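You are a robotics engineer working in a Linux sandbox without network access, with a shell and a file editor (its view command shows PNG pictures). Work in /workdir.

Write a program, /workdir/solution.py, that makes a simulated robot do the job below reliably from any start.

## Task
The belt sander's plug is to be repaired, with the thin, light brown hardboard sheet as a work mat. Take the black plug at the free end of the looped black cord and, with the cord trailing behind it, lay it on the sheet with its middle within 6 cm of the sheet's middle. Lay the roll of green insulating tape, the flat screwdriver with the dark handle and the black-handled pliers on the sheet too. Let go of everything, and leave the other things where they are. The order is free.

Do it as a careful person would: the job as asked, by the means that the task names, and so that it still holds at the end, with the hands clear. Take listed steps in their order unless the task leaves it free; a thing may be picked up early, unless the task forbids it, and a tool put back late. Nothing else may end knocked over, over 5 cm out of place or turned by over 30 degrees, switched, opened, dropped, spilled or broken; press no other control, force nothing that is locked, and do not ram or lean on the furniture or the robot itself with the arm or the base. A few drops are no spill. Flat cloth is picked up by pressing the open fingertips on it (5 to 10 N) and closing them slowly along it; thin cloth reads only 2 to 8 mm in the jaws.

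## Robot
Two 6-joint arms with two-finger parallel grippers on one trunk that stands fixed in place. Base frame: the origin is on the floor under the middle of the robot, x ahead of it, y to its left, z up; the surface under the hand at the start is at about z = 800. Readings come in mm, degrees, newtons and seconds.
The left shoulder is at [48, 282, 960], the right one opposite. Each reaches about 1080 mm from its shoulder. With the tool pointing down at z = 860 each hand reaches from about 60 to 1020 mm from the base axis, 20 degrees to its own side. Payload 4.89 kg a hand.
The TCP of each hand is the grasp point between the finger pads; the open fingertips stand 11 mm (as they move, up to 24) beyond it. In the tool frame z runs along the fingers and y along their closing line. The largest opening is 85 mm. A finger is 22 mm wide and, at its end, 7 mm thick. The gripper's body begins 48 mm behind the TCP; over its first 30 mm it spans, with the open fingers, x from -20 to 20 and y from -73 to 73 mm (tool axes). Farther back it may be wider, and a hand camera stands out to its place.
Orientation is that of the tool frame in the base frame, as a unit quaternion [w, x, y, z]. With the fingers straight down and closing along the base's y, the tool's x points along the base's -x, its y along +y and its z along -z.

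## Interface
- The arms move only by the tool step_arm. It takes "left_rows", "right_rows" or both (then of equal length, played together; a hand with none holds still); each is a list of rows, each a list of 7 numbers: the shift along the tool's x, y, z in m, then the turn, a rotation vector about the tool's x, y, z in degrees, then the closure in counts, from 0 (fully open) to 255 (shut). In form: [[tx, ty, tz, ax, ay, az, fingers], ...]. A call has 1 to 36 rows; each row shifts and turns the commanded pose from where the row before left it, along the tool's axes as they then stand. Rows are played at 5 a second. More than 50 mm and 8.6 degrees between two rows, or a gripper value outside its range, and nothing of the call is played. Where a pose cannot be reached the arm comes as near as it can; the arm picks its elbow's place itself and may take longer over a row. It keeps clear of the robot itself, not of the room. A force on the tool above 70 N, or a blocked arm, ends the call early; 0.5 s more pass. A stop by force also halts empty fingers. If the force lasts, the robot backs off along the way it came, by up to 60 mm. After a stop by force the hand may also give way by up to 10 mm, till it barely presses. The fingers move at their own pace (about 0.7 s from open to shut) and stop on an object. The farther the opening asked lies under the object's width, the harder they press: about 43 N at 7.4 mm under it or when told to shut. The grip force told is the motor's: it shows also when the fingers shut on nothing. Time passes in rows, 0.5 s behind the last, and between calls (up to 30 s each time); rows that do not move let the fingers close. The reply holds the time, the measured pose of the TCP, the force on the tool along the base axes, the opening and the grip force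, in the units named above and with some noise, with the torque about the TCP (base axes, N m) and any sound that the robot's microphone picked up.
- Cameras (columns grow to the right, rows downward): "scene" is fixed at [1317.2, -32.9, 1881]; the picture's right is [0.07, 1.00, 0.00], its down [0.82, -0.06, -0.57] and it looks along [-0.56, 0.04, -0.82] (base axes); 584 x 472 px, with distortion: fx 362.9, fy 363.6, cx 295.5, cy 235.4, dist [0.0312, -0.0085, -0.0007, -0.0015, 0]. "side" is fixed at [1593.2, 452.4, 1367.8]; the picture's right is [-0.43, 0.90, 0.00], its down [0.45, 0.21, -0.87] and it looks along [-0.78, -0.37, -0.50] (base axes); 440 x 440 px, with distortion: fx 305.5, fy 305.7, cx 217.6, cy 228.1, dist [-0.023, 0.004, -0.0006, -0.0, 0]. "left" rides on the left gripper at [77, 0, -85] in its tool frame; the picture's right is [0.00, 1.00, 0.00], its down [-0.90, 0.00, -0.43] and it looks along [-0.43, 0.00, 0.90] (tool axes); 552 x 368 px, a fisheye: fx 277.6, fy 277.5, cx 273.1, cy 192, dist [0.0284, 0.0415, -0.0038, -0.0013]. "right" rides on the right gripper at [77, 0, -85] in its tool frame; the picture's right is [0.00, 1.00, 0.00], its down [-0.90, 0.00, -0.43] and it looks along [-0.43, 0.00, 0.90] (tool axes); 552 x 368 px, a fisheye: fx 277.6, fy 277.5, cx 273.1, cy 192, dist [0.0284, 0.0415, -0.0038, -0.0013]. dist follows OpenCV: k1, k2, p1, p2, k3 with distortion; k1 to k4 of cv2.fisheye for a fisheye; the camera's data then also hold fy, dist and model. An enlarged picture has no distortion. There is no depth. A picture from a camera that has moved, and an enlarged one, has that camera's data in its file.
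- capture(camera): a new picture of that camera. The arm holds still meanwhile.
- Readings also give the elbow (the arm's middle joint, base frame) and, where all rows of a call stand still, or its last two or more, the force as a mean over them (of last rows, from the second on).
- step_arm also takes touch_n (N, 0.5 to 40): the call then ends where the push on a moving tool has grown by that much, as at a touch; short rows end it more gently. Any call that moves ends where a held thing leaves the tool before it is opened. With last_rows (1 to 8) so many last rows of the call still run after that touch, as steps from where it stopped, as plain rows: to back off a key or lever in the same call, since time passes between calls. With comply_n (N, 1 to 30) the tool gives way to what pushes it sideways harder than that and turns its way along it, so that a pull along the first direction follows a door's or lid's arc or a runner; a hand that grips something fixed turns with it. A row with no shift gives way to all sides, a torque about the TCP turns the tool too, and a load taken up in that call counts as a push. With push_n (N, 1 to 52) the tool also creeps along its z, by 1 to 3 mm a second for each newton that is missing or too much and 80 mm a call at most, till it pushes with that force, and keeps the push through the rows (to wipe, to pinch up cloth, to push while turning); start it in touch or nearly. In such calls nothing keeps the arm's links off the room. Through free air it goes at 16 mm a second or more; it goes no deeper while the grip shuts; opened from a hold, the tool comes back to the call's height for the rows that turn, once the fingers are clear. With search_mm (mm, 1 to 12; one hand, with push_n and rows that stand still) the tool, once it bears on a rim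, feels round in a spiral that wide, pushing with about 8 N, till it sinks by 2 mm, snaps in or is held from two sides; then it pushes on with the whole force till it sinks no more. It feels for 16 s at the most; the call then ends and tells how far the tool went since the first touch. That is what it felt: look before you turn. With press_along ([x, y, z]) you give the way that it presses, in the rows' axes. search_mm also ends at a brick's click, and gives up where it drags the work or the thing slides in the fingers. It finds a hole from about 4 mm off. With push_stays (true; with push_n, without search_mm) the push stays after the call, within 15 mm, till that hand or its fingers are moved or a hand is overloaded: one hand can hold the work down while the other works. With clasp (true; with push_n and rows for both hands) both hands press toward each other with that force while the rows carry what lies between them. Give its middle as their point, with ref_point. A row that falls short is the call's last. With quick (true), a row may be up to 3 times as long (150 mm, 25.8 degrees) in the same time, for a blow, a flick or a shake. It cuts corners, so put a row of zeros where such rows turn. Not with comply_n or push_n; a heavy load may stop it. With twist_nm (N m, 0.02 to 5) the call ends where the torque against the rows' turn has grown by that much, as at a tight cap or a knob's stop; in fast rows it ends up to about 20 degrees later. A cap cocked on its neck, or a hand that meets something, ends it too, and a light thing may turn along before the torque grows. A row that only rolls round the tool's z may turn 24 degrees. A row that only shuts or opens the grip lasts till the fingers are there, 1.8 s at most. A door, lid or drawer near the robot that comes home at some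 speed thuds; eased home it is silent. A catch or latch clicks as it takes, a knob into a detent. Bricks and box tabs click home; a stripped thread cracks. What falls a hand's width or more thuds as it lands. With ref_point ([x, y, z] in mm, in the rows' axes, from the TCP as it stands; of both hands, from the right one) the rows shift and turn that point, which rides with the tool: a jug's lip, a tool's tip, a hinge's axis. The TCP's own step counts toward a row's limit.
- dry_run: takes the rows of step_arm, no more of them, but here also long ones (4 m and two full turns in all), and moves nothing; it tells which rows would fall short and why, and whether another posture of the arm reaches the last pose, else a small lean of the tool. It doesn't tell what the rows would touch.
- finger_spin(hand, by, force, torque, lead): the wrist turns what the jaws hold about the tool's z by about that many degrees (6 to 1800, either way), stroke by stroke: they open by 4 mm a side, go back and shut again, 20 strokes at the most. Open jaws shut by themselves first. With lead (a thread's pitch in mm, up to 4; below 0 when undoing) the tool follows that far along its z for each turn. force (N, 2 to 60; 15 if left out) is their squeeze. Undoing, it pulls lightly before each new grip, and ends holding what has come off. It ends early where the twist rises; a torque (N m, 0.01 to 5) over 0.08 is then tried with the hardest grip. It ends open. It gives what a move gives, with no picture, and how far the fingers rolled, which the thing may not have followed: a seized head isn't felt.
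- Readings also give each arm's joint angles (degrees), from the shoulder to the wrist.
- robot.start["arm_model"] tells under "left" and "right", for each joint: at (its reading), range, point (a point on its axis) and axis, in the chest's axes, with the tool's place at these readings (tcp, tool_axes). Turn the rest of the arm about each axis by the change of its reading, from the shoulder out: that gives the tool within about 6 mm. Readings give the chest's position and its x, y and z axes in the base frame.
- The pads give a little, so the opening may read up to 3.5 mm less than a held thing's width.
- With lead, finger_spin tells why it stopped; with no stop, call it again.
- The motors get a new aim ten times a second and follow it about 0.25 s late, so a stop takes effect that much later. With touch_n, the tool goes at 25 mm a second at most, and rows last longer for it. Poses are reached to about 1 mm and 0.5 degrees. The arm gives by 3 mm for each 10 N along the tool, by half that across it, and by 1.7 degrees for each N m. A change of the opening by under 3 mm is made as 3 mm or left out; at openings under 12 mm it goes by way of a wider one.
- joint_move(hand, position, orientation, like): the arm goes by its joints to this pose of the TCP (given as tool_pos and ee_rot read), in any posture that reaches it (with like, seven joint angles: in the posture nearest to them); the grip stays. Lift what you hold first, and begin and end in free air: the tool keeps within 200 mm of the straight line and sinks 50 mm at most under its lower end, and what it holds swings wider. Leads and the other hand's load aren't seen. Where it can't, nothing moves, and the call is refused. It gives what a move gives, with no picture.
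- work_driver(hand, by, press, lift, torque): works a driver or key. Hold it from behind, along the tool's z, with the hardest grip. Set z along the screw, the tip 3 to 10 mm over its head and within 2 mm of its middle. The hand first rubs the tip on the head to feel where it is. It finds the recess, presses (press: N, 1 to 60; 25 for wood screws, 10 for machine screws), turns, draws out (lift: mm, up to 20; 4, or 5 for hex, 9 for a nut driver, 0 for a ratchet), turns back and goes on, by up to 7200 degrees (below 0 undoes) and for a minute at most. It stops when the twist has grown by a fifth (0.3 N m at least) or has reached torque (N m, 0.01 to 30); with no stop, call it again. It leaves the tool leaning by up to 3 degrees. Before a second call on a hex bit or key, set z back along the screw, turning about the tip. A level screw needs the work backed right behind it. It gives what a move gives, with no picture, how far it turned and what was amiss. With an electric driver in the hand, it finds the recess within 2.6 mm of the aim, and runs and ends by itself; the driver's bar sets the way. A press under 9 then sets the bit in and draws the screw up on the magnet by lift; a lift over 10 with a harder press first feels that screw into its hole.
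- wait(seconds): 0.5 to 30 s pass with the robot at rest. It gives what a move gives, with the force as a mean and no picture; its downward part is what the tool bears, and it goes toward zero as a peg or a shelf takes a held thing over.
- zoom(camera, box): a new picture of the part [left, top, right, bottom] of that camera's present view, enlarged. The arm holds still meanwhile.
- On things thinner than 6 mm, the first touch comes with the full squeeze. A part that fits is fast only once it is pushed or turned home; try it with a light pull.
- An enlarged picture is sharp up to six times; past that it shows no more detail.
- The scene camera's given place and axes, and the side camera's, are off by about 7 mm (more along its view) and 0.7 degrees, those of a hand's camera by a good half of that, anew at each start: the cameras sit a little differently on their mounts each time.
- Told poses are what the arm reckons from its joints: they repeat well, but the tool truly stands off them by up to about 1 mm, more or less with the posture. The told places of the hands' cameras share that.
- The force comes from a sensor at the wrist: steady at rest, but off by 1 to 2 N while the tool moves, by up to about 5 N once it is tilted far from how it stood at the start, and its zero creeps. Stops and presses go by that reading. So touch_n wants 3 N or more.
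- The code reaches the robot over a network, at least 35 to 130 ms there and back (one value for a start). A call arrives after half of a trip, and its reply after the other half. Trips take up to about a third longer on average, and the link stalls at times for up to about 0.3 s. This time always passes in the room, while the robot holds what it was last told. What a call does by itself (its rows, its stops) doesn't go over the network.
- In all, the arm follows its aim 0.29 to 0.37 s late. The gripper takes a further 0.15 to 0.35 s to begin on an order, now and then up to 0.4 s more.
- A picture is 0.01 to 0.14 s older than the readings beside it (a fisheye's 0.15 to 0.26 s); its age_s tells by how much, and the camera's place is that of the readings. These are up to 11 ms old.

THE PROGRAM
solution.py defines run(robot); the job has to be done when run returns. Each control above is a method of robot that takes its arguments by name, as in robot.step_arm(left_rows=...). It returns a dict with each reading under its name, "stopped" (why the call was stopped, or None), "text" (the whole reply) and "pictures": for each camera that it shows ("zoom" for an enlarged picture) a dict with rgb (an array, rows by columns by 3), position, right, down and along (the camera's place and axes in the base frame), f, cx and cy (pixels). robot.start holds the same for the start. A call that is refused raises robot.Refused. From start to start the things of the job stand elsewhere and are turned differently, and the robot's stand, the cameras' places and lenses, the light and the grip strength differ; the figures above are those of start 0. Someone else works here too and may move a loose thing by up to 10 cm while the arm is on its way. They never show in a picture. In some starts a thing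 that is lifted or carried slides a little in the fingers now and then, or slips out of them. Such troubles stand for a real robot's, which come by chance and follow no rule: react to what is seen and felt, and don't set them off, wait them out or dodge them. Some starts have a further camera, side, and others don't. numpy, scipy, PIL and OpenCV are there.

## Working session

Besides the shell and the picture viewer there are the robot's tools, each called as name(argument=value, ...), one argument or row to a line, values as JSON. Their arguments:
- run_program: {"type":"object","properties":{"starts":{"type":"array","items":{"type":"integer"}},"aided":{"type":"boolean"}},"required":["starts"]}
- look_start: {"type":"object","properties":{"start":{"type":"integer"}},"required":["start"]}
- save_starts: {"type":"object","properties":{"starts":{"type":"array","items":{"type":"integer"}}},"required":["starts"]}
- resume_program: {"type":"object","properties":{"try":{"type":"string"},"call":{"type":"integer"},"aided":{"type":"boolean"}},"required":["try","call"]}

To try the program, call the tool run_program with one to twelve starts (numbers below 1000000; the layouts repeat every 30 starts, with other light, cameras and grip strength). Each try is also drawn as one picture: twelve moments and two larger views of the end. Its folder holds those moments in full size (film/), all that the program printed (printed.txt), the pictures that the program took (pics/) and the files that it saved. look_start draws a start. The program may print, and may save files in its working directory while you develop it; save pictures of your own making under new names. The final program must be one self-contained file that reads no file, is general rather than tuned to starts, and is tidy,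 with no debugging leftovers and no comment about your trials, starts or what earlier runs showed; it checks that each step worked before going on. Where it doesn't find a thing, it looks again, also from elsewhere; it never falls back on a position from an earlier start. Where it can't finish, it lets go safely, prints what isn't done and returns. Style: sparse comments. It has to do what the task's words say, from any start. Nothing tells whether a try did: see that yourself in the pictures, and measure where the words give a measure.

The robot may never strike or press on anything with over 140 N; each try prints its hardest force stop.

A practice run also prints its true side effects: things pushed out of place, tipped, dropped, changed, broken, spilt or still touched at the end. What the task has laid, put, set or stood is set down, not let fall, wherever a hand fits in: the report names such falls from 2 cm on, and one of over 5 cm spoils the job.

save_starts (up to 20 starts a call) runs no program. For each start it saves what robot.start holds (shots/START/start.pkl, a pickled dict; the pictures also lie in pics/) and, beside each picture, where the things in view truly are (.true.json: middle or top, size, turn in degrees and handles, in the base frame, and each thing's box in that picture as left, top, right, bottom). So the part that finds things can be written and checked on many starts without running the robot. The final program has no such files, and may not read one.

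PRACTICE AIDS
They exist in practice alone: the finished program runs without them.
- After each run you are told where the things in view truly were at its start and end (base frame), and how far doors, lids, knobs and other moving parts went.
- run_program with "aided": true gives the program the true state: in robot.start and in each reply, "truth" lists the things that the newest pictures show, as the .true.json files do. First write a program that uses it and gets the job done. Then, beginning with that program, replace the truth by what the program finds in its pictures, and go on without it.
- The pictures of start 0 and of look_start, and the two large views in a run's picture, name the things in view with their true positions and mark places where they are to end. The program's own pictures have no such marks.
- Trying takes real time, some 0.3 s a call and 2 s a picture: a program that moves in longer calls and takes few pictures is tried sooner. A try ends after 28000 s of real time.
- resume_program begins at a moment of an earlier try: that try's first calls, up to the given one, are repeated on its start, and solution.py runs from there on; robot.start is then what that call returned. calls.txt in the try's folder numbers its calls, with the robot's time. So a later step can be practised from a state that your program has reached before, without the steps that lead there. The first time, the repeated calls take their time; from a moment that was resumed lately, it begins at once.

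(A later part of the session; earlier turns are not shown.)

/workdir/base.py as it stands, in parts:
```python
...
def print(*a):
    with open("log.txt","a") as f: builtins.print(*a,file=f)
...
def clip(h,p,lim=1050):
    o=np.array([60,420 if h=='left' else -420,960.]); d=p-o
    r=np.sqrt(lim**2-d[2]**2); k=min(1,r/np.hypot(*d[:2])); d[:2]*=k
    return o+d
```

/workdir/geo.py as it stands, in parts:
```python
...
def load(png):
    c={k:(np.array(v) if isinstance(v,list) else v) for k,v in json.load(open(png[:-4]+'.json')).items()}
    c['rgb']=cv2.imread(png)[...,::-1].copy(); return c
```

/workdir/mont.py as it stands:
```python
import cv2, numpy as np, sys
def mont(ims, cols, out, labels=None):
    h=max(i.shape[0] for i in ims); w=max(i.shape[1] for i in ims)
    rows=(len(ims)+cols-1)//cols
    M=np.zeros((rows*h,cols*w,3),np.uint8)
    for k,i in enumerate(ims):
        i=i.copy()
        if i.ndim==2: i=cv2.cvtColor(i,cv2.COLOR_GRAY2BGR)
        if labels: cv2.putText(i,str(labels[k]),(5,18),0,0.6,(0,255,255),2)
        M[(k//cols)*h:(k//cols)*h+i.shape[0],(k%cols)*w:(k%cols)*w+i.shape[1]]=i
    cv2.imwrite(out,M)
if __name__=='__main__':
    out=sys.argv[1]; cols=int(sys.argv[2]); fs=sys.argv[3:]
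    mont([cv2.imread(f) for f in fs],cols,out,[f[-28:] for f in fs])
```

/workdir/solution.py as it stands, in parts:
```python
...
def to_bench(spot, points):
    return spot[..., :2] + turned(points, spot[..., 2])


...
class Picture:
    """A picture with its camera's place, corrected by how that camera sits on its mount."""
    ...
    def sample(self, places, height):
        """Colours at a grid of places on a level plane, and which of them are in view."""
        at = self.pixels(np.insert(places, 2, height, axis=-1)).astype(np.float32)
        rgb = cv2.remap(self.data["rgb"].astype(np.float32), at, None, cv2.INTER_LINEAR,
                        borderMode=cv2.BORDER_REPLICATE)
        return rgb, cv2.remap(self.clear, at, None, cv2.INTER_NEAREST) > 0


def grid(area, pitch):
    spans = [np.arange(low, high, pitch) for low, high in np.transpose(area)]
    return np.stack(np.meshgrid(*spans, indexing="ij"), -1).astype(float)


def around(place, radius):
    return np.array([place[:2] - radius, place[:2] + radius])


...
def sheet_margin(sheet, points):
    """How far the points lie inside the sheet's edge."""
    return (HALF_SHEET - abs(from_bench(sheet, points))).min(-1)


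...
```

View /workdir/my/end020.png

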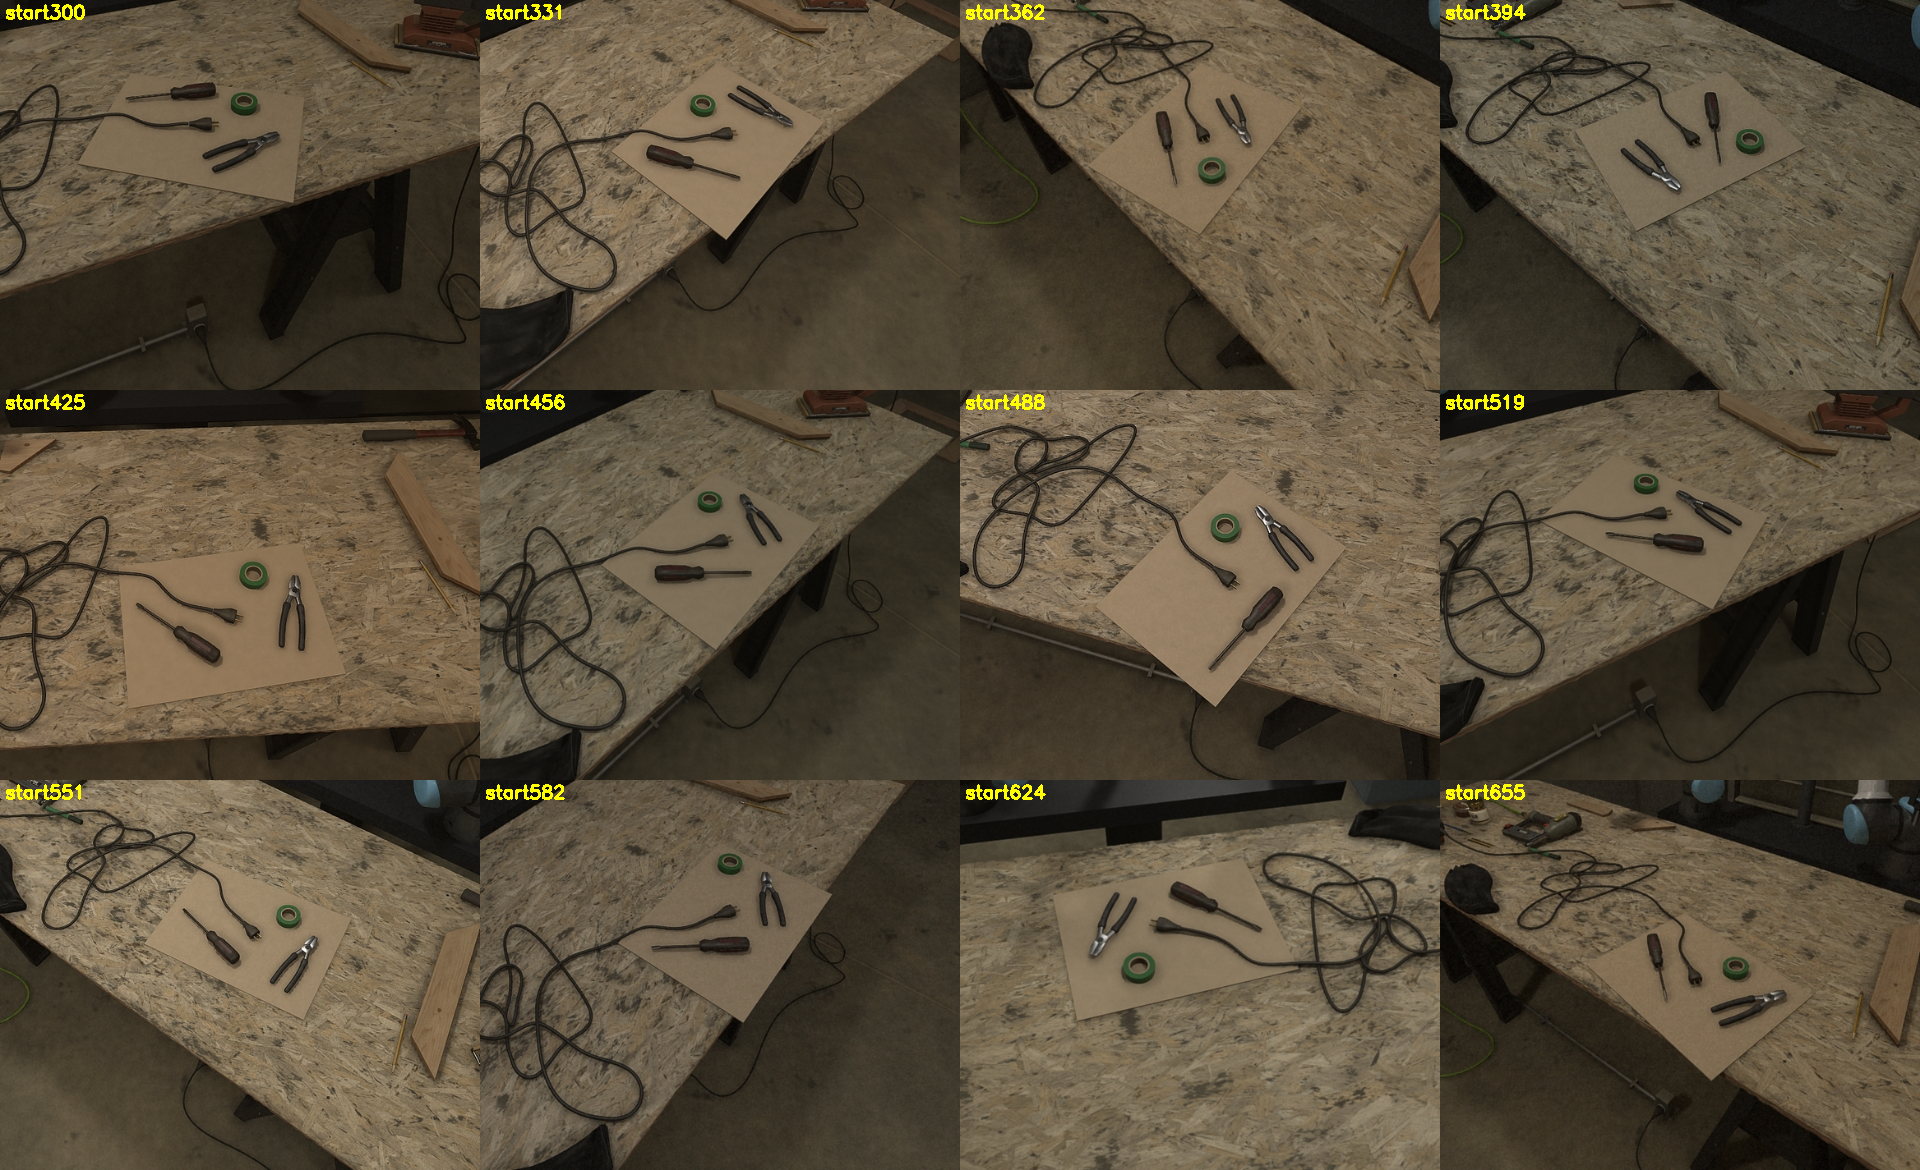

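run_program(
  starts=[903,937,970,1003,1034,1065,1096,1127,1158,1189,1220,1251],
)

```text
start 903: the program ran to its end; ended at 231 s after 95 calls; force stops 0; side effects: none; picture: runs/021_start903/film.png
truly, at the start (base frame, mm): belt sander plug middle [907.0, -407.0, 812.0], turned -18.0 degrees; hardboard panel middle [878.0, 3.0, 802.0], turned 175.0 degrees; insulating tape middle [696.0, 392.0, 809.0], turned -92.0 degrees; flat screwdriver middle [496.0, 164.0, 813.0], turned 119.0 degrees; pliers middle [983.0, 408.0, 808.0], turned 56.0 degrees; short mitred rail middle [584.0, 569.0, 819.0], turned -172.0 degrees; short mitred rail middle [580.0, 573.0, 806.0], turned -172.0 degrees; pencil middle [761.0, 541.0, 804.0], turned 103.0 degrees; front paper clamp middle [669.0, 710.0, 819.0], turned to -0.0 degrees (shut 0.0, open 70.0); sheet sander switch middle [719.0, 813.0, 969.0], slid to 0.0 (shut 0.0, open 10.0); sheet sander middle [725.0, 820.0, 883.0], turned -128.0 degrees; belt sander cord middle [790.0, -481.0, 808.0]
truly, at the end (base frame, mm): belt sander plug middle [879.0, 2.0, 816.0], turned -24.0 degrees; hardboard panel middle [878.0, 3.0, 802.0], turned 175.0 degrees; insulating tape middle [953.0, 94.0, 813.0], turned -92.0 degrees; flat screwdriver middle [969.0, -40.0, 817.0], turned 44.0 degrees; pliers middle [795.0, 44.0, 812.0], turned 55.0 degrees; knotty offcut middle [310.0, -450.0, 806.0], turned 90.0 degrees; short mitred rail middle [584.0, 569.0, 819.0], turned -172.0 degrees; short mitred rail middle [580.0, 573.0, 806.0], turned -172.0 degrees; brad nailer middle [586.0, -771.0, 826.0], turned 0.0 degrees; nailer trigger middle [573.0, -737.0, 829.0], slid to -0.0 (shut 0.0, open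 7.0); claw hammer middle [276.0, 663.0, 813.0], turned 90.0 degrees; plain offcut middle [310.0, -800.0, 807.0], turned 90.0 degrees; marker cap middle [692.0, -558.0, 809.0], turned -3.0 degrees; marker pen middle [700.0, -625.0, 808.0], turned -4.0 degrees; front paper clamp middle [669.0, 710.0, 819.0], turned to -0.0 degrees (shut 0.0, open 70.0); safety tip middle [710.0, -682.0, 823.0], slid to -0.0 (shut 0.0, open 5.0)
truly, parts that move: front paper clamp turns from 0 (shut) to 70 (open) degrees: -0 at the start, -0 to -0 on the way, -0 at the end; sheet sander switch slides from 0 (shut) to 10 (open) mm: 0 at the start, 0 to 0 on the way, 0 at the end; safety tip slides from 0 (shut) to 5 (open) mm: -0 at the start, -0 to -0 on the way, -0 at the end; nailer trigger slides from 0 (shut) to 7 (open) mm: -0 at the start, -0 to -0 on the way, -0 at the end
Everything lies on the sheet.

start 937: the program ran to its end; ended at 225 s after 94 calls; force stops 0; side effects: none; picture: runs/021_start937/film.png
truly, at the start (base frame, mm): belt sander plug middle [907.0, -507.0, 812.0], turned -18.0 degrees; hardboard panel middle [738.0, -117.0, 802.0], turned 170.0 degrees; insulating tape middle [530.0, 239.0, 809.0], turned 119.0 degrees; flat screwdriver middle [313.0, -56.0, 813.0], turned 167.0 degrees; pliers middle [977.0, 444.0, 808.0], turned 86.0 degrees; short mitred rail middle [584.0, 469.0, 819.0], turned -172.0 degrees; pencil middle [761.0, 441.0, 804.0], turned 103.0 degrees; short mitred rail middle [580.0, 473.0, 806.0], turned -172.0 degrees; front paper clamp middle [669.0, 610.0, 819.0], turned to -0.0 degrees (shut 0.0, open 70.0)
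truly, at the end (base frame, mm): belt sander plug middle [735.0, -114.0, 816.0], turned -18.0 degrees; hardboard panel middle [738.0, -117.0, 802.0], turned 170.0 degrees; insulating tape middle [826.0, -42.0, 813.0], turned 119.0 degrees; flat screwdriver middle [839.0, -161.0, 817.0], turned -132.0 degrees; pliers middle [623.0, -57.0, 812.0], turned 86.0 degrees; knotty offcut middle [310.0, -550.0, 806.0], turned 90.0 degrees; claw hammer middle [276.0, 563.0, 813.0], turned 90.0 degrees; short mitred rail middle [584.0, 469.0, 819.0], turned -172.0 degrees; short mitred rail middle [580.0, 473.0, 806.0], turned -172.0 degrees; sheet sander switch middle [719.0, 713.0, 969.0], slid to 0.0 (shut 0.0, open 10.0); front paper clamp middle [669.0, 610.0, 819.0], turned to -0.0 degrees (shut 0.0, open 70.0); sheet sander middle [725.0, 720.0, 883.0], turned -128.0 degrees; marker cap middle [692.0, -658.0, 809.0], turned -3.0 degrees; belt sander cord middle [734.0, -500.0, 811.0]; brad nailer middle [586.0, -871.0, 826.0], turned 0.0 degrees
truly, parts that move: front paper clamp turns from 0 (shut) to 70 (open) degrees: -0 at the start, -0 to -0 on the way, -0 at the end; sheet sander switch slides from 0 (shut) to 10 (open) mm: 0 at the start, 0 to 0 on the way, 0 at the end; safety tip slides from 0 (shut) to 5 (open) mm: -0 at the start, -0 to -0 on the way, -0 at the end; rear paper clamp turns from 0 (shut) to 70 (open) degrees: -0 at the start, -0 to -0 on the way, -0 at the end
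Everything lies on the sheet.

start 970: the program ran to its end; ended at 241 s after 105 calls; force stops 0; side effects: none; picture: runs/021_start970/film.png
truly, at the start (base frame, mm): belt sander plug middle [907.0, -407.0, 812.0], turned -18.0 degrees; hardboard panel middle [912.0, 38.0, 802.0], turned 93.0 degrees; insulating tape middle [537.0, 421.0, 809.0], turned -145.0 degrees; flat screwdriver middle [327.0, 65.0, 813.0], turned -168.0 degrees; pliers middle [784.0, 373.0, 808.0], turned 100.0 degrees; short mitred rail middle [584.0, 569.0, 819.0], turned -172.0 degrees; short mitred rail middle [580.0, 573.0, 806.0], turned -172.0 degrees
truly, at the end (base frame, mm): belt sander plug middle [912.0, 37.0, 816.0], turned -26.0 degrees; hardboard panel middle [912.0, 38.0, 802.0], turned 93.0 degrees; insulating tape middle [894.0, 187.0, 813.0], turned -144.0 degrees; flat screwdriver middle [927.0, -99.0, 817.0], turned -153.0 degrees; pliers middle [814.0, 127.0, 812.0], turned 97.0 degrees; knotty offcut middle [310.0, -450.0, 806.0], turned 90.0 degrees; short mitred rail middle [584.0, 569.0, 819.0], turned -172.0 degrees; short mitred rail middle [580.0, 573.0, 806.0], turned -172.0 degrees; brad nailer middle [586.0, -771.0, 826.0], turned 0.0 degrees; nailer trigger middle [573.0, -737.0, 829.0], slid to -0.0 (shut 0.0, open 7.0); claw hammer middle [276.0, 663.0, 813.0], turned 90.0 degrees; plain offcut middle [310.0, -800.0, 807.0], turned 90.0 degrees; marker cap middle [692.0, -558.0, 809.0], turned -2.0 degrees; marker pen middle [700.0, -625.0, 808.0], turned -2.0 degrees; front paper clamp middle [669.0, 710.0, 819.0], turned to -0.0 degrees (shut 0.0, open 70.0); safety tip middle [710.0, -682.0, 823.0], slid to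 -0.0 (shut 0.0, open 5.0)
truly, parts that move: safety tip slides from 0 (shut) to 5 (open) mm: -0 at the start, -0 to -0 on the way, -0 at the end; front paper clamp turns from 0 (shut) to 70 (open) degrees: -0 at the start, -0 to -0 on the way, -0 at the end; nailer trigger slides from 0 (shut) to 7 (open) mm: -0 at the start, -0 to -0 on the way, -0 at the end; nailer magazine slides from 0 (shut) to 140 (open) mm: 0 at the start, 0 to 0 on the way, 0 at the end; sheet sander switch slides from 0 (shut) to 10 (open) mm: 0 at the start, 0 to 0 on the way, 0 at the end
Setback with the pliers: the left hand did not arrive: stopped in row 5 (left hand): the held thing left the tool; the commanded pose is now the measured one.
Everything lies on the sheet.

start 1003: the program ran to its end; ended at 253 s after 105 calls; force stops 0; side effects: none; picture: runs/021_start1003/film.png
truly, at the start (base frame, mm): belt sander plug middle [957.0, -407.0, 812.0], turned -18.0 degrees; hardboard panel middle [869.0, 40.0, 802.0], turned 177.0 degrees; insulating tape middle [747.0, 286.0, 809.0], turned 173.0 degrees; flat screwdriver middle [358.0, -176.0, 813.0], turned -126.0 degrees; pliers middle [1006.0, 316.0, 808.0], turned -70.0 degrees; short mitred rail middle [634.0, 569.0, 819.0], turned -172.0 degrees
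truly, at the end (base frame, mm): belt sander plug middle [869.0, 44.0, 816.0], turned -21.0 degrees; hardboard panel middle [869.0, 40.0, 802.0], turned 177.0 degrees; insulating tape middle [744.0, 133.0, 813.0], turned 165.0 degrees; flat screwdriver middle [776.0, 43.0, 817.0], turned 54.0 degrees; pliers middle [965.0, 71.0, 812.0], turned -69.0 degrees; knotty offcut middle [360.0, -450.0, 806.0], turned 90.0 degrees; short mitred rail middle [634.0, 569.0, 819.0], turned -172.0 degrees; claw hammer middle [326.0, 663.0, 813.0], turned 90.0 degrees; short mitred rail middle [630.0, 573.0, 806.0], turned -172.0 degrees; plain offcut middle [360.0, -800.0, 807.0], turned 90.0 degrees; brad nailer middle [636.0, -771.0, 826.0], turned 0.0 degrees; nailer trigger middle [623.0, -737.0, 829.0], slid to -0.0 (shut 0.0, open 7.0)
truly, parts that move: nailer trigger slides from 0 (shut) to 7 (open) mm: -0 at the start, -0 to -0 on the way, -0 at the end; safety tip slides from 0 (shut) to 5 (open) mm: -0 at the start, -0 to -0 on the way, -0 at the end; front paper clamp turns from 0 (shut) to 70 (open) degrees: -0 at the start, -0 to -0 on the way, -0 at the end
Setback with the tape: the left hand did not arrive: stopped in row 10 (left hand): the held thing left the tool; the commanded pose is now the measured one.
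Everything lies on the sheet.

start 1034: the program ran to its end; ended at 220 s after 96 calls; force stops 0; side effects: none; picture: runs/021_start1034/film.png
truly, at the start (base frame, mm): belt sander plug middle [907.0, -507.0, 812.0], turned -18.0 degrees; hardboard panel middle [783.0, -1.0, 802.0], turned 20.0 degrees; insulating tape middle [601.0, 303.0, 809.0], turned -19.0 degrees; flat screwdriver middle [379.0, 214.0, 813.0], turned 82.0 degrees; pliers middle [936.0, 469.0, 808.0], turned 165.0 degrees; short mitred rail middle [584.0, 469.0, 819.0], turned -172.0 degrees; short mitred rail middle [580.0, 473.0, 806.0], turned -172.0 degrees; pencil middle [761.0, 441.0, 804.0], turned 103.0 degrees; sheet sander switch middle [719.0, 713.0, 969.0], slid to 0.0 (shut 0.0, open 10.0); front paper clamp middle [669.0, 610.0, 819.0], turned to -0.0 degrees (shut 0.0, open 70.0); sheet sander middle [725.0, 720.0, 883.0], turned -128.0 degrees
truly, at the end (base frame, mm): belt sander plug middle [783.0, -2.0, 816.0], turned -18.0 degrees; hardboard panel middle [783.0, -1.0, 802.0], turned 20.0 degrees; insulating tape middle [677.0, 59.0, 813.0], turned -19.0 degrees; flat screwdriver middle [887.0, -48.0, 817.0], turned 37.0 degrees; pliers middle [860.0, 96.0, 812.0], turned 165.0 degrees; knotty offcut middle [310.0, -550.0, 806.0], turned 90.0 degrees; claw hammer middle [276.0, 563.0, 813.0], turned 90.0 degrees; short mitred rail middle [584.0, 469.0, 819.0], turned -172.0 degrees; short mitred rail middle [580.0, 473.0, 806.0], turned -172.0 degrees; sheet sander switch middle [719.0, 713.0, 969.0], slid to 0.0 (shut 0.0, open 10.0); front paper clamp middle [669.0, 610.0, 819.0], turned to -0.0 degrees (shut 0.0, open 70.0);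 sheet sander middle [725.0, 720.0, 883.0], turned -128.0 degrees; marker cap middle [692.0, -658.0, 809.0], turned -2.0 degrees; brad nailer middle [586.0, -871.0, 826.0], turned 0.0 degrees; belt sander cord middle [740.0, -476.0, 811.0]; nailer trigger middle [573.0, -837.0, 829.0], slid to -0.0 (shut 0.0, open 7.0)
truly, parts that move: sheet sander switch slides from 0 (shut) to 10 (open) mm: 0 at the start, 0 to 0 on the way, 0 at the end; front paper clamp turns from 0 (shut) to 70 (open) degrees: -0 at the start, -0 to -0 on the way, -0 at the end; safety tip slides from 0 (shut) to 5 (open) mm: -0 at the start, -0 to -0 on the way, -0 at the end; nailer trigger slides from 0 (shut) to 7 (open) mm: -0 at the start, -0 to -0 on the way, -0 at the end; rear paper clamp turns from 0 (shut) to 70 (open) degrees: -0 at the start, -0 to -0 on the way, -0 at the end
Everything lies on the sheet.

start 1065: the program ran to its end; ended at 212 s after 94 calls; force stops 0; side effects: none; picture: runs/021_start1065/film.png
truly, at the start (base frame, mm): belt sander plug middle [957.0, -407.0, 812.0], turned -18.0 degrees; hardboard panel middle [800.0, 8.0, 802.0], turned -6.0 degrees; insulating tape middle [704.0, 384.0, 809.0], turned 30.0 degrees; flat screwdriver middle [360.0, -206.0, 813.0], turned -153.0 degrees; pliers middle [997.0, 385.0, 808.0], turned 98.0 degrees; short mitred rail middle [634.0, 569.0, 819.0], turned -172.0 degrees; short mitred rail middle [630.0, 573.0, 806.0], turned -172.0 degrees
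truly, at the end (base frame, mm): belt sander plug middle [795.0, 24.0, 816.0], turned -33.0 degrees; hardboard panel middle [800.0, 8.0, 802.0], turned -6.0 degrees; insulating tape middle [693.0, 110.0, 813.0], turned 31.0 degrees; flat screwdriver middle [860.0, -115.0, 817.0], turned 177.0 degrees; pliers middle [910.0, 40.0, 812.0], turned 97.0 degrees; knotty offcut middle [360.0, -450.0, 806.0], turned 90.0 degrees; short mitred rail middle [634.0, 569.0, 819.0], turned -172.0 degrees; claw hammer middle [326.0, 663.0, 813.0], turned 90.0 degrees; short mitred rail middle [630.0, 573.0, 806.0], turned -172.0 degrees; plain offcut middle [360.0, -800.0, 807.0], turned 90.0 degrees; brad nailer middle [636.0, -771.0, 826.0], turned 0.0 degrees; nailer trigger middle [623.0, -737.0, 829.0], slid to -0.0 (shut 0.0, open 7.0)
truly, parts that move: nailer trigger slides from 0 (shut) to 7 (open) mm: -0 at the start, -0 to -0 on the way, -0 at the end; safety tip slides from 0 (shut) to 5 (open) mm: -0 at the start, -0 to -0 on the way, -0 at the end; front paper clamp turns from 0 (shut) to 70 (open) degrees: -0 at the start, -0 to -0 on the way, -0 at the end; sheet sander switch slides from 0 (shut) to 10 (open) mm: 0 at the start, 0 to 0 on the way, 0 at the end
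Everything lies on the sheet.

start 1096: the program ran to its end; ended at 219 s after 94 calls; force stops 0; side effects: none; picture: runs/021_start1096/film.png
truly, at the start (base frame, mm): belt sander plug middle [907.0, -457.0, 812.0], turned -18.0 degrees; hardboard panel middle [804.0, -6.0, 802.0], turned 14.0 degrees; insulating tape middle [734.0, 296.0, 809.0], turned -147.0 degrees; flat screwdriver middle [425.0, 313.0, 813.0], turned 101.0 degrees; pliers middle [966.0, 379.0, 808.0], turned 119.0 degrees; short mitred rail middle [584.0, 519.0, 819.0], turned -172.0 degrees; short mitred rail middle [580.0, 523.0, 806.0], turned -172.0 degrees; pencil middle [761.0, 491.0, 804.0], turned 103.0 degrees
truly, at the end (base frame, mm): belt sander plug middle [805.0, -7.0, 816.0], turned -20.0 degrees; hardboard panel middle [804.0, -6.0, 802.0], turned 14.0 degrees; insulating tape middle [728.0, 68.0, 813.0], turned -142.0 degrees; flat screwdriver middle [640.0, -23.0, 817.0], turned 102.0 degrees; pliers middle [901.0, 56.0, 812.0], turned 119.0 degrees; knotty offcut middle [310.0, -500.0, 806.0], turned 90.0 degrees; short mitred rail middle [584.0, 519.0, 819.0], turned -172.0 degrees; short mitred rail middle [580.0, 523.0, 806.0], turned -172.0 degrees; claw hammer middle [276.0, 613.0, 813.0], turned 90.0 degrees; front paper clamp middle [669.0, 660.0, 819.0], turned to -0.0 degrees (shut 0.0, open 70.0); brad nailer middle [586.0, -821.0, 826.0], turned 0.0 degrees; nailer trigger middle [573.0, -787.0, 829.0], slid to -0.0 (shut 0.0, open 7.0); marker cap middle [691.0, -608.0, 809.0], turned -8.0 degrees; sheet sander switch middle [719.0, 763.0, 969.0], slid to 0.0 (shut 0.0, open 10.0); plain offcut middle [310.0, -850.0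, 807.0], turned 90.0 degrees; marker pen middle [699.0, -675.0, 808.0], turned -9.0 degrees
truly, parts that move: nailer trigger slides from 0 (shut) to 7 (open) mm: -0 at the start, -0 to -0 on the way, -0 at the end; front paper clamp turns from 0 (shut) to 70 (open) degrees: -0 at the start, -0 to -0 on the way, -0 at the end; sheet sander switch slides from 0 (shut) to 10 (open) mm: 0 at the start, 0 to 0 on the way, 0 at the end; safety tip slides from 0 (shut) to 5 (open) mm: -0 at the start, -0 to -0 on the way, -0 at the end
Everything lies on the sheet.

start 1127: the program ran to its end; ended at 228 s after 96 calls; force stops 0; side effects: none; picture: runs/021_start1127/film.png
truly, at the start (base frame, mm): belt sander plug middle [957.0, -457.0, 812.0], turned -18.0 degrees; hardboard panel middle [876.0, 44.0, 802.0], turned -153.0 degrees; insulating tape middle [650.0, 390.0, 809.0], turned 86.0 degrees; flat screwdriver middle [492.0, 104.0, 813.0], turned 26.0 degrees; pliers middle [1041.0, 533.0, 808.0], turned 108.0 degrees; short mitred rail middle [634.0, 519.0, 819.0], turned -172.0 degrees; short mitred rail middle [630.0, 523.0, 806.0], turned -172.0 degrees; pencil middle [811.0, 491.0, 804.0], turned 103.0 degrees; front paper clamp middle [719.0, 660.0, 819.0], turned to -0.0 degrees (shut 0.0, open 70.0); sheet sander switch middle [769.0, 763.0, 969.0], slid to 0.0 (shut 0.0, open 10.0); sheet sander middle [775.0, 770.0, 883.0], turned -128.0 degrees
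truly, at the end (base frame, mm): belt sander plug middle [876.0, 46.0, 816.0], turned -20.0 degrees; hardboard panel middle [876.0, 44.0, 802.0], turned -154.0 degrees; insulating tape middle [769.0, 90.0, 813.0], turned 85.0 degrees; flat screwdriver middle [991.0, -15.0, 817.0], turned 27.0 degrees; pliers middle [970.0, 140.0, 812.0], turned 116.0 degrees; knotty offcut middle [360.0, -500.0, 806.0], turned 90.0 degrees; claw hammer middle [326.0, 613.0, 813.0], turned 90.0 degrees; short mitred rail middle [634.0, 519.0, 819.0], turned -172.0 degrees; short mitred rail middle [630.0, 523.0, 806.0], turned -172.0 degrees; plain offcut middle [360.0, -850.0, 807.0], turned 90.0 degrees; brad nailer middle [636.0, -821.0, 826.0], turned 0.0 degrees; nailer trigger middle [623.0, -787.0, 829.0], slid to -0.0 (shut 0.0, open 7.0); front paper clamp middle [719.0, 660.0, 819.0], turned to -0.0 degrees (shut 0.0, open 70.0)
truly, parts that move: front paper clamp turns from 0 (shut) to 70 (open) degrees: -0 at the start, -0 to -0 on the way, -0 at the end; sheet sander switch slides from 0 (shut) to 10 (open) mm: 0 at the start, 0 to 0 on the way, 0 at the end; nailer trigger slides from 0 (shut) to 7 (open) mm: -0 at the start, -0 to -0 on the way, -0 at the end; safety tip slides from 0 (shut) to 5 (open) mm: -0 at the start, -0 to -0 on the way, -0 at the end; rear paper clamp turns from 0 (shut) to 70 (open) degrees: -0 at the start, -0 to -0 on the way, -0 at the end
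Everything lies on the sheet.

start 1158: the program ran to its end; ended at 225 s after 95 calls; force stops 0; side effects: none; picture: runs/021_start1158/film.png
truly, at the start (base frame, mm): belt sander plug middle [957.0, -457.0, 812.0], turned -18.0 degrees; hardboard panel middle [867.0, 66.0, 802.0], turned -22.0 degrees; insulating tape middle [773.0, 386.0, 809.0], turned 26.0 degrees; flat screwdriver middle [390.0, -57.0, 813.0], turned -16.0 degrees; pliers middle [1009.0, 525.0, 808.0], turned 1.0 degrees; short mitred rail middle [634.0, 519.0, 819.0], turned -172.0 degrees; short mitred rail middle [630.0, 523.0, 806.0], turned -172.0 degrees; pencil middle [811.0, 491.0, 804.0], turned 103.0 degrees; front paper clamp middle [719.0, 660.0, 819.0], turned to -0.0 degrees (shut 0.0, open 70.0)
truly, at the end (base frame, mm): belt sander plug middle [867.0, 67.0, 816.0], turned -19.0 degrees; hardboard panel middle [867.0, 66.0, 802.0], turned -22.0 degrees; insulating tape middle [701.0, 67.0, 813.0], turned 26.0 degrees; flat screwdriver middle [971.0, 5.0, 817.0], turned 44.0 degrees; pliers middle [821.0, 163.0, 812.0], turned 1.0 degrees; knotty offcut middle [360.0, -500.0, 806.0], turned 90.0 degrees; claw hammer middle [326.0, 613.0, 813.0], turned 90.0 degrees; short mitred rail middle [634.0, 519.0, 819.0], turned -172.0 degrees; short mitred rail middle [630.0, 523.0, 806.0], turned -172.0 degrees; plain offcut middle [360.0, -850.0, 807.0], turned 90.0 degrees; brad nailer middle [636.0, -821.0, 826.0], turned 0.0 degrees; nailer trigger middle [623.0, -787.0, 829.0], slid to -0.0 (shut 0.0, open 7.0); front paper clamp middle [719.0, 660.0, 819.0], turned to -0.0 degrees (shut 0.0, open 70.0)
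truly, parts that move: front paper clamp turns from 0 (shut) to 70 (open) degrees: -0 at the start, -0 to -0 on the way, -0 at the end; nailer trigger slides from 0 (shut) to 7 (open) mm: -0 at the start, -0 to -0 on the way, -0 at the end; safety tip slides from 0 (shut) to 5 (open) mm: -0 at the start, -0 to -0 on the way, -0 at the end; sheet sander switch slides from 0 (shut) to 10 (open) mm: 0 at the start, 0 to 0 on the way, 0 at the end; rear paper clamp turns from 0 (shut) to 70 (open) degrees: -0 at the start, -0 to -0 on the way, -0 at the end
Everything lies on the sheet.

start 1189: the program ran to its end; ended at 229 s after 100 calls; force stops 0; side effects: none; picture: runs/021_start1189/film.png
truly, at the start (base frame, mm): belt sander plug middle [907.0, -407.0, 812.0], turned -18.0 degrees; hardboard panel middle [869.0, 68.0, 802.0], turned 85.0 degrees; insulating tape middle [685.0, 401.0, 809.0], turned 161.0 degrees; flat screwdriver middle [493.0, 71.0, 813.0], turned 149.0 degrees; pliers middle [882.0, 447.0, 808.0], turned 14.0 degrees; belt sander cord middle [790.0, -481.0, 808.0]; short mitred rail middle [584.0, 569.0, 819.0], turned -172.0 degrees; short mitred rail middle [580.0, 573.0, 806.0], turned -172.0 degrees; pencil middle [761.0, 541.0, 804.0], turned 103.0 degrees; marker cap middle [691.0, -558.0, 809.0], turned -103.0 degrees
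truly, at the end (base frame, mm): belt sander plug middle [871.0, 64.0, 816.0], turned -25.0 degrees; hardboard panel middle [869.0, 68.0, 802.0], turned 85.0 degrees; insulating tape middle [776.0, 96.0, 813.0], turned 161.0 degrees; flat screwdriver middle [912.0, -9.0, 817.0], turned 59.0 degrees; pliers middle [868.0, 209.0, 812.0], turned 14.0 degrees; knotty offcut middle [310.0, -450.0, 806.0], turned 90.0 degrees; short mitred rail middle [584.0, 569.0, 819.0], turned -172.0 degrees; short mitred rail middle [580.0, 573.0, 806.0], turned -172.0 degrees; brad nailer middle [586.0, -771.0, 826.0], turned 0.0 degrees; nailer trigger middle [573.0, -737.0, 829.0], slid to -0.0 (shut 0.0, open 7.0); claw hammer middle [276.0, 663.0, 813.0], turned 90.0 degrees; plain offcut middle [310.0, -800.0, 807.0], turned 90.0 degrees; marker cap middle [692.0, -558.0, 809.0], turned -2.0 degrees; front paper clamp middle [669.0, 710.0, 819.0], turned to -0.0 degrees (shut 0.0, open 70.0); marker pen middle [700.0, -625.0, 808.0], turned -2.0 degrees; safety tip middle [710.0, -682.0, 823.0], slid to -0.0 (shut 0.0, open 5.0)
truly, parts that move: nailer trigger slides from 0 (shut) to 7 (open) mm: -0 at the start, -0 to -0 on the way, -0 at the end; safety tip slides from 0 (shut) to 5 (open) mm: -0 at the start, -0 to -0 on the way, -0 at the end; front paper clamp turns from 0 (shut) to 70 (open) degrees: -0 at the start, -0 to -0 on the way, -0 at the end; rear paper clamp turns from 0 (shut) to 70 (open) degrees: -0 at the start, -0 to -0 on the way, -0 at the end; sheet sander switch slides from 0 (shut) to 10 (open) mm: 0 at the start, 0 to 0 on the way, 0 at the end
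Everything lies on the sheet.

start 1220: the program ran to its end; ended at 226 s after 95 calls; force stops 0; side effects: none; picture: runs/021_start1220/film.png
truly, at the start (base frame, mm): belt sander plug middle [957.0, -407.0, 812.0], turned -18.0 degrees; hardboard panel middle [879.0, 38.0, 802.0], turned -95.0 degrees; insulating tape middle [593.0, 310.0, 809.0], turned -125.0 degrees; flat screwdriver middle [413.0, 276.0, 813.0], turned 129.0 degrees; pliers middle [865.0, 400.0, 808.0], turned 52.0 degrees; short mitred rail middle [634.0, 570.0, 819.0], turned -172.0 degrees; short mitred rail middle [630.0, 574.0, 806.0], turned -172.0 degrees; pencil middle [811.0, 541.0, 804.0], turned 103.0 degrees
truly, at the end (base frame, mm): belt sander plug middle [879.0, 41.0, 815.0], turned -22.0 degrees; hardboard panel middle [879.0, 38.0, 802.0], turned -95.0 degrees; insulating tape middle [908.0, -96.0, 813.0], turned -125.0 degrees; flat screwdriver middle [969.0, 39.0, 817.0], turned -80.0 degrees; pliers middle [865.0, 166.0, 812.0], turned 22.0 degrees; knotty offcut middle [360.0, -450.0, 806.0], turned 90.0 degrees; short mitred rail middle [634.0, 570.0, 819.0], turned -172.0 degrees; claw hammer middle [326.0, 663.0, 813.0], turned 90.0 degrees; short mitred rail middle [630.0, 574.0, 806.0], turned -172.0 degrees; plain offcut middle [360.0, -800.0, 807.0], turned 90.0 degrees; brad nailer middle [637.0, -771.0, 826.0], turned 0.0 degrees; nailer trigger middle [623.0, -737.0, 829.0], slid to -0.0 (shut 0.0, open 7.0)
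truly, parts that move: nailer trigger slides from 0 (shut) to 7 (open) mm: -0 at the start, -0 to -0 on the way, -0 at the end; safety tip slides from 0 (shut) to 5 (open) mm: -0 at the start, -0 to -0 on the way, -0 at the end; front paper clamp turns from 0 (shut) to 70 (open) degrees: -0 at the start, -0 to -0 on the way, -0 at the end; sheet sander switch slides from 0 (shut) to 10 (open) mm: 0 at the start, 0 to 0 on the way, 0 at the end; rear paper clamp turns from 0 (shut) to 70 (open) degrees: -0 at the start, -0 to -0 on the way, -0 at the end
Everything lies on the sheet.

start 1251: the program ran to its end; ended at 221 s after 94 calls; force stops 0; side effects: none; picture: runs/021_start1251/film.png
truly, at the start (base frame, mm): belt sander plug middle [907.0, -357.0, 812.0], turned -18.0 degrees; hardboard panel middle [800.0, 36.0, 802.0], turned -2.0 degrees; insulating tape middle [606.0, 441.0, 809.0], turned -31.0 degrees; flat screwdriver middle [317.0, 429.0, 813.0], turned 110.0 degrees; pliers middle [970.0, 554.0, 808.0], turned -167.0 degrees; short mitred rail middle [584.0, 619.0, 819.0], turned -172.0 degrees; short mitred rail middle [580.0, 623.0, 806.0], turned -172.0 degrees; pencil middle [761.0, 591.0, 804.0], turned 103.0 degrees; front paper clamp middle [669.0, 760.0, 819.0], turned to -0.0 degrees (shut 0.0, open 70.0)
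truly, at the end (base frame, mm): belt sander plug middle [798.0, 37.0, 816.0], turned -22.0 degrees; hardboard panel middle [800.0, 36.0, 802.0], turned -2.0 degrees; insulating tape middle [646.0, 127.0, 813.0], turned -31.0 degrees; flat screwdriver middle [695.0, 36.0, 817.0], turned 66.0 degrees; pliers middle [891.0, 132.0, 812.0], turned 164.0 degrees; knotty offcut middle [310.0, -400.0, 806.0], turned 90.0 degrees; short mitred rail middle [584.0, 619.0, 819.0], turned -172.0 degrees; brad nailer middle [586.0, -721.0, 826.0], turned 0.0 degrees; short mitred rail middle [580.0, 623.0, 806.0], turned -172.0 degrees; nailer trigger middle [573.0, -687.0, 829.0], slid to -0.0 (shut 0.0, open 7.0); plain offcut middle [310.0, -750.0, 807.0], turned 90.0 degrees; marker cap middle [691.0, -508.0, 809.0], turned -4.0 degrees; claw hammer middle [276.0, 713.0, 813.0], turned 90.0 degrees; marker pen middle [699.0, -575.0, 808.0], turned -5.0 degrees; safety tip middle [710.0, -632.0, 823.0], slid to -0.0 (shut 0.0, open 5.0); nailer magazine middle [663.0, -734.0, 827.0], slid to 0.0 (shut 0.0, open 140.0)
truly, parts that move: front paper clamp turns from 0 (shut) to 70 (open) degrees: -0 at the start, -0 to -0 on the way, -0 at the end; nailer trigger slides from 0 (shut) to 7 (open) mm: -0 at the start, -0 to -0 on the way, -0 at the end; safety tip slides from 0 (shut) to 5 (open) mm: -0 at the start, -0 to -0 on the way, -0 at the end; nailer magazine slides from 0 (shut) to 140 (open) mm: 0 at the start, 0 to 0 on the way, 0 at the end; sheet sander switch slides from 0 (shut) to 10 (open) mm: 0 at the start, 0 to 0 on the way, 0 at the end; rear paper clamp turns from 0 (shut) to 70 (open) degrees: -0 at the start, -0 to -0 on the way, -0 at the end
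Everything lies on the sheet.
```

```bash
cd /workdir && python3 - <<'E'
import glob,cv2,json,numpy as np
from mont import mont
import solution as S
ims=[];lab=[]
for d in sorted(glob.glob('runs/021_start*'),key=lambda s:int(s.split('start')[1])):
    z=sorted(glob.glob(d+'/pics/*zoom*.png'))
    i=cv2.imread(z[-5]); ims.append(cv2.resize(i,(480,int(480*i.shape[0]/i.shape[1])))); lab.append(d.split('_')[1])
mont(ims,4,'my/end021.png',lab)
E={903:[(879,2),(878,3,175),(953,94,0),(969,-40,44),(795,44,55)],
937:[(735,-114),(738,-117,170),(826,-42,0),(839,-161,-132),(623,-57,86)],
970:[(912,37),(912,38,93),(894,187,0),(927,-99,-153),(814,127,97)],
1003:[(869,44),(869,40,177),(744,133,0),(776,43,54),(965,71,-69)],
1034:[(783,-2),(783,-1,20),(677,59,0),(887,-48,37),(860,96,165)],
1065:[(795,24),(800,8,-6),(693,110,0),(860,-115,177),(910,40,97)],
1096:[(805,-7),(804,-6,14),(728,68,0),(640,-23,102),(901,56,119)],
1127:[(876,46),(876,44,-154),(769,90,0),(991,-15,27),(970,140,116)],
1158:[(867,67),(867,66,-22),(701,67,0),(971,5,44),(821,163,1)],
1189:[(871,64),(869,68,85),(776,96,0),(912,-9,59),(868,209,14)],
1220:[(879,41),(879,38,-95),(908,-96,0),(969,39,-80),(865,166,22)],
1251:[(798,37),(800,36,-2),(646,127,0),(695,36,66),(891,132,164)]}
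for k,(p,s,t,d,pl) in E.items():
    s=np.array(s,float)
    print(k,'plug',round(np.hypot(*(np.array(p)-s[:2]))),[round(S.sheet_margin(s,S.to_bench(np.array(x,float),th.outline)).min()) for x,th in((t,S.TAPE),(d,S.SCREWDRIVER),(pl,S.PLIERS))])
# marker in 1189, start and end
out=[]
fs=sorted(glob.glob('runs/021_start1189/pics/*.png'))
area=S.around(np.array([695,-600.]),130)
lab=[]
for f in fs:
    j=json.load(open(f[:-4]+'.json')); j['rgb']=cv2.imread(f)
    P=S.Picture('scene',j,np.zeros(6),[])
    rgb,seen=P.sample(S.grid(area,0.7),808)
    if seen.mean()>0.5: out.append(np.clip(rgb*1.6*seen[...,None],0,255).astype(np.uint8)); lab.append(f.split('/')[-1])
print(lab)
mont(out,4,'my/marker1189.png',lab)
E
rm -rf __pycache__; ls runs/021_start1189/film
```

```text
903 plug 1 [32, 36, 50]
937 plug 4 [40, 43, 36]
970 plug 1 [40, 35, 40]
1003 plug 4 [43, 57, 36]
1034 plug 1 [36, 35, 31]
1065 plug 17 [39, 31, 33]
1096 plug 1 [38, 32, 40]
1127 plug 2 [40, 37, 30]
1158 plug 1 [34, 38, 47]
1189 plug 4 [34, 44, 44]
1220 plug 3 [58, 38, 48]
1251 plug 2 [33, 51, 32]
['000_right.png', '000_scene.png', '000_side.png', '009_left.png', '014_right.png', '020_right.png', '024_zoom.png', '027_zoom.png', '028_zoom.png', '052_zoom.png', '072_zoom.png', '097_zoom.png', '119_zoom.png']
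00_0s.png
01_14s.png
02_25s.png
03_70s.png
04_90s.png
05_104s.png
06_122s.png
07_137s.png
08_154s.png
09_186s.png
10_207s.png
11_229s.png
```

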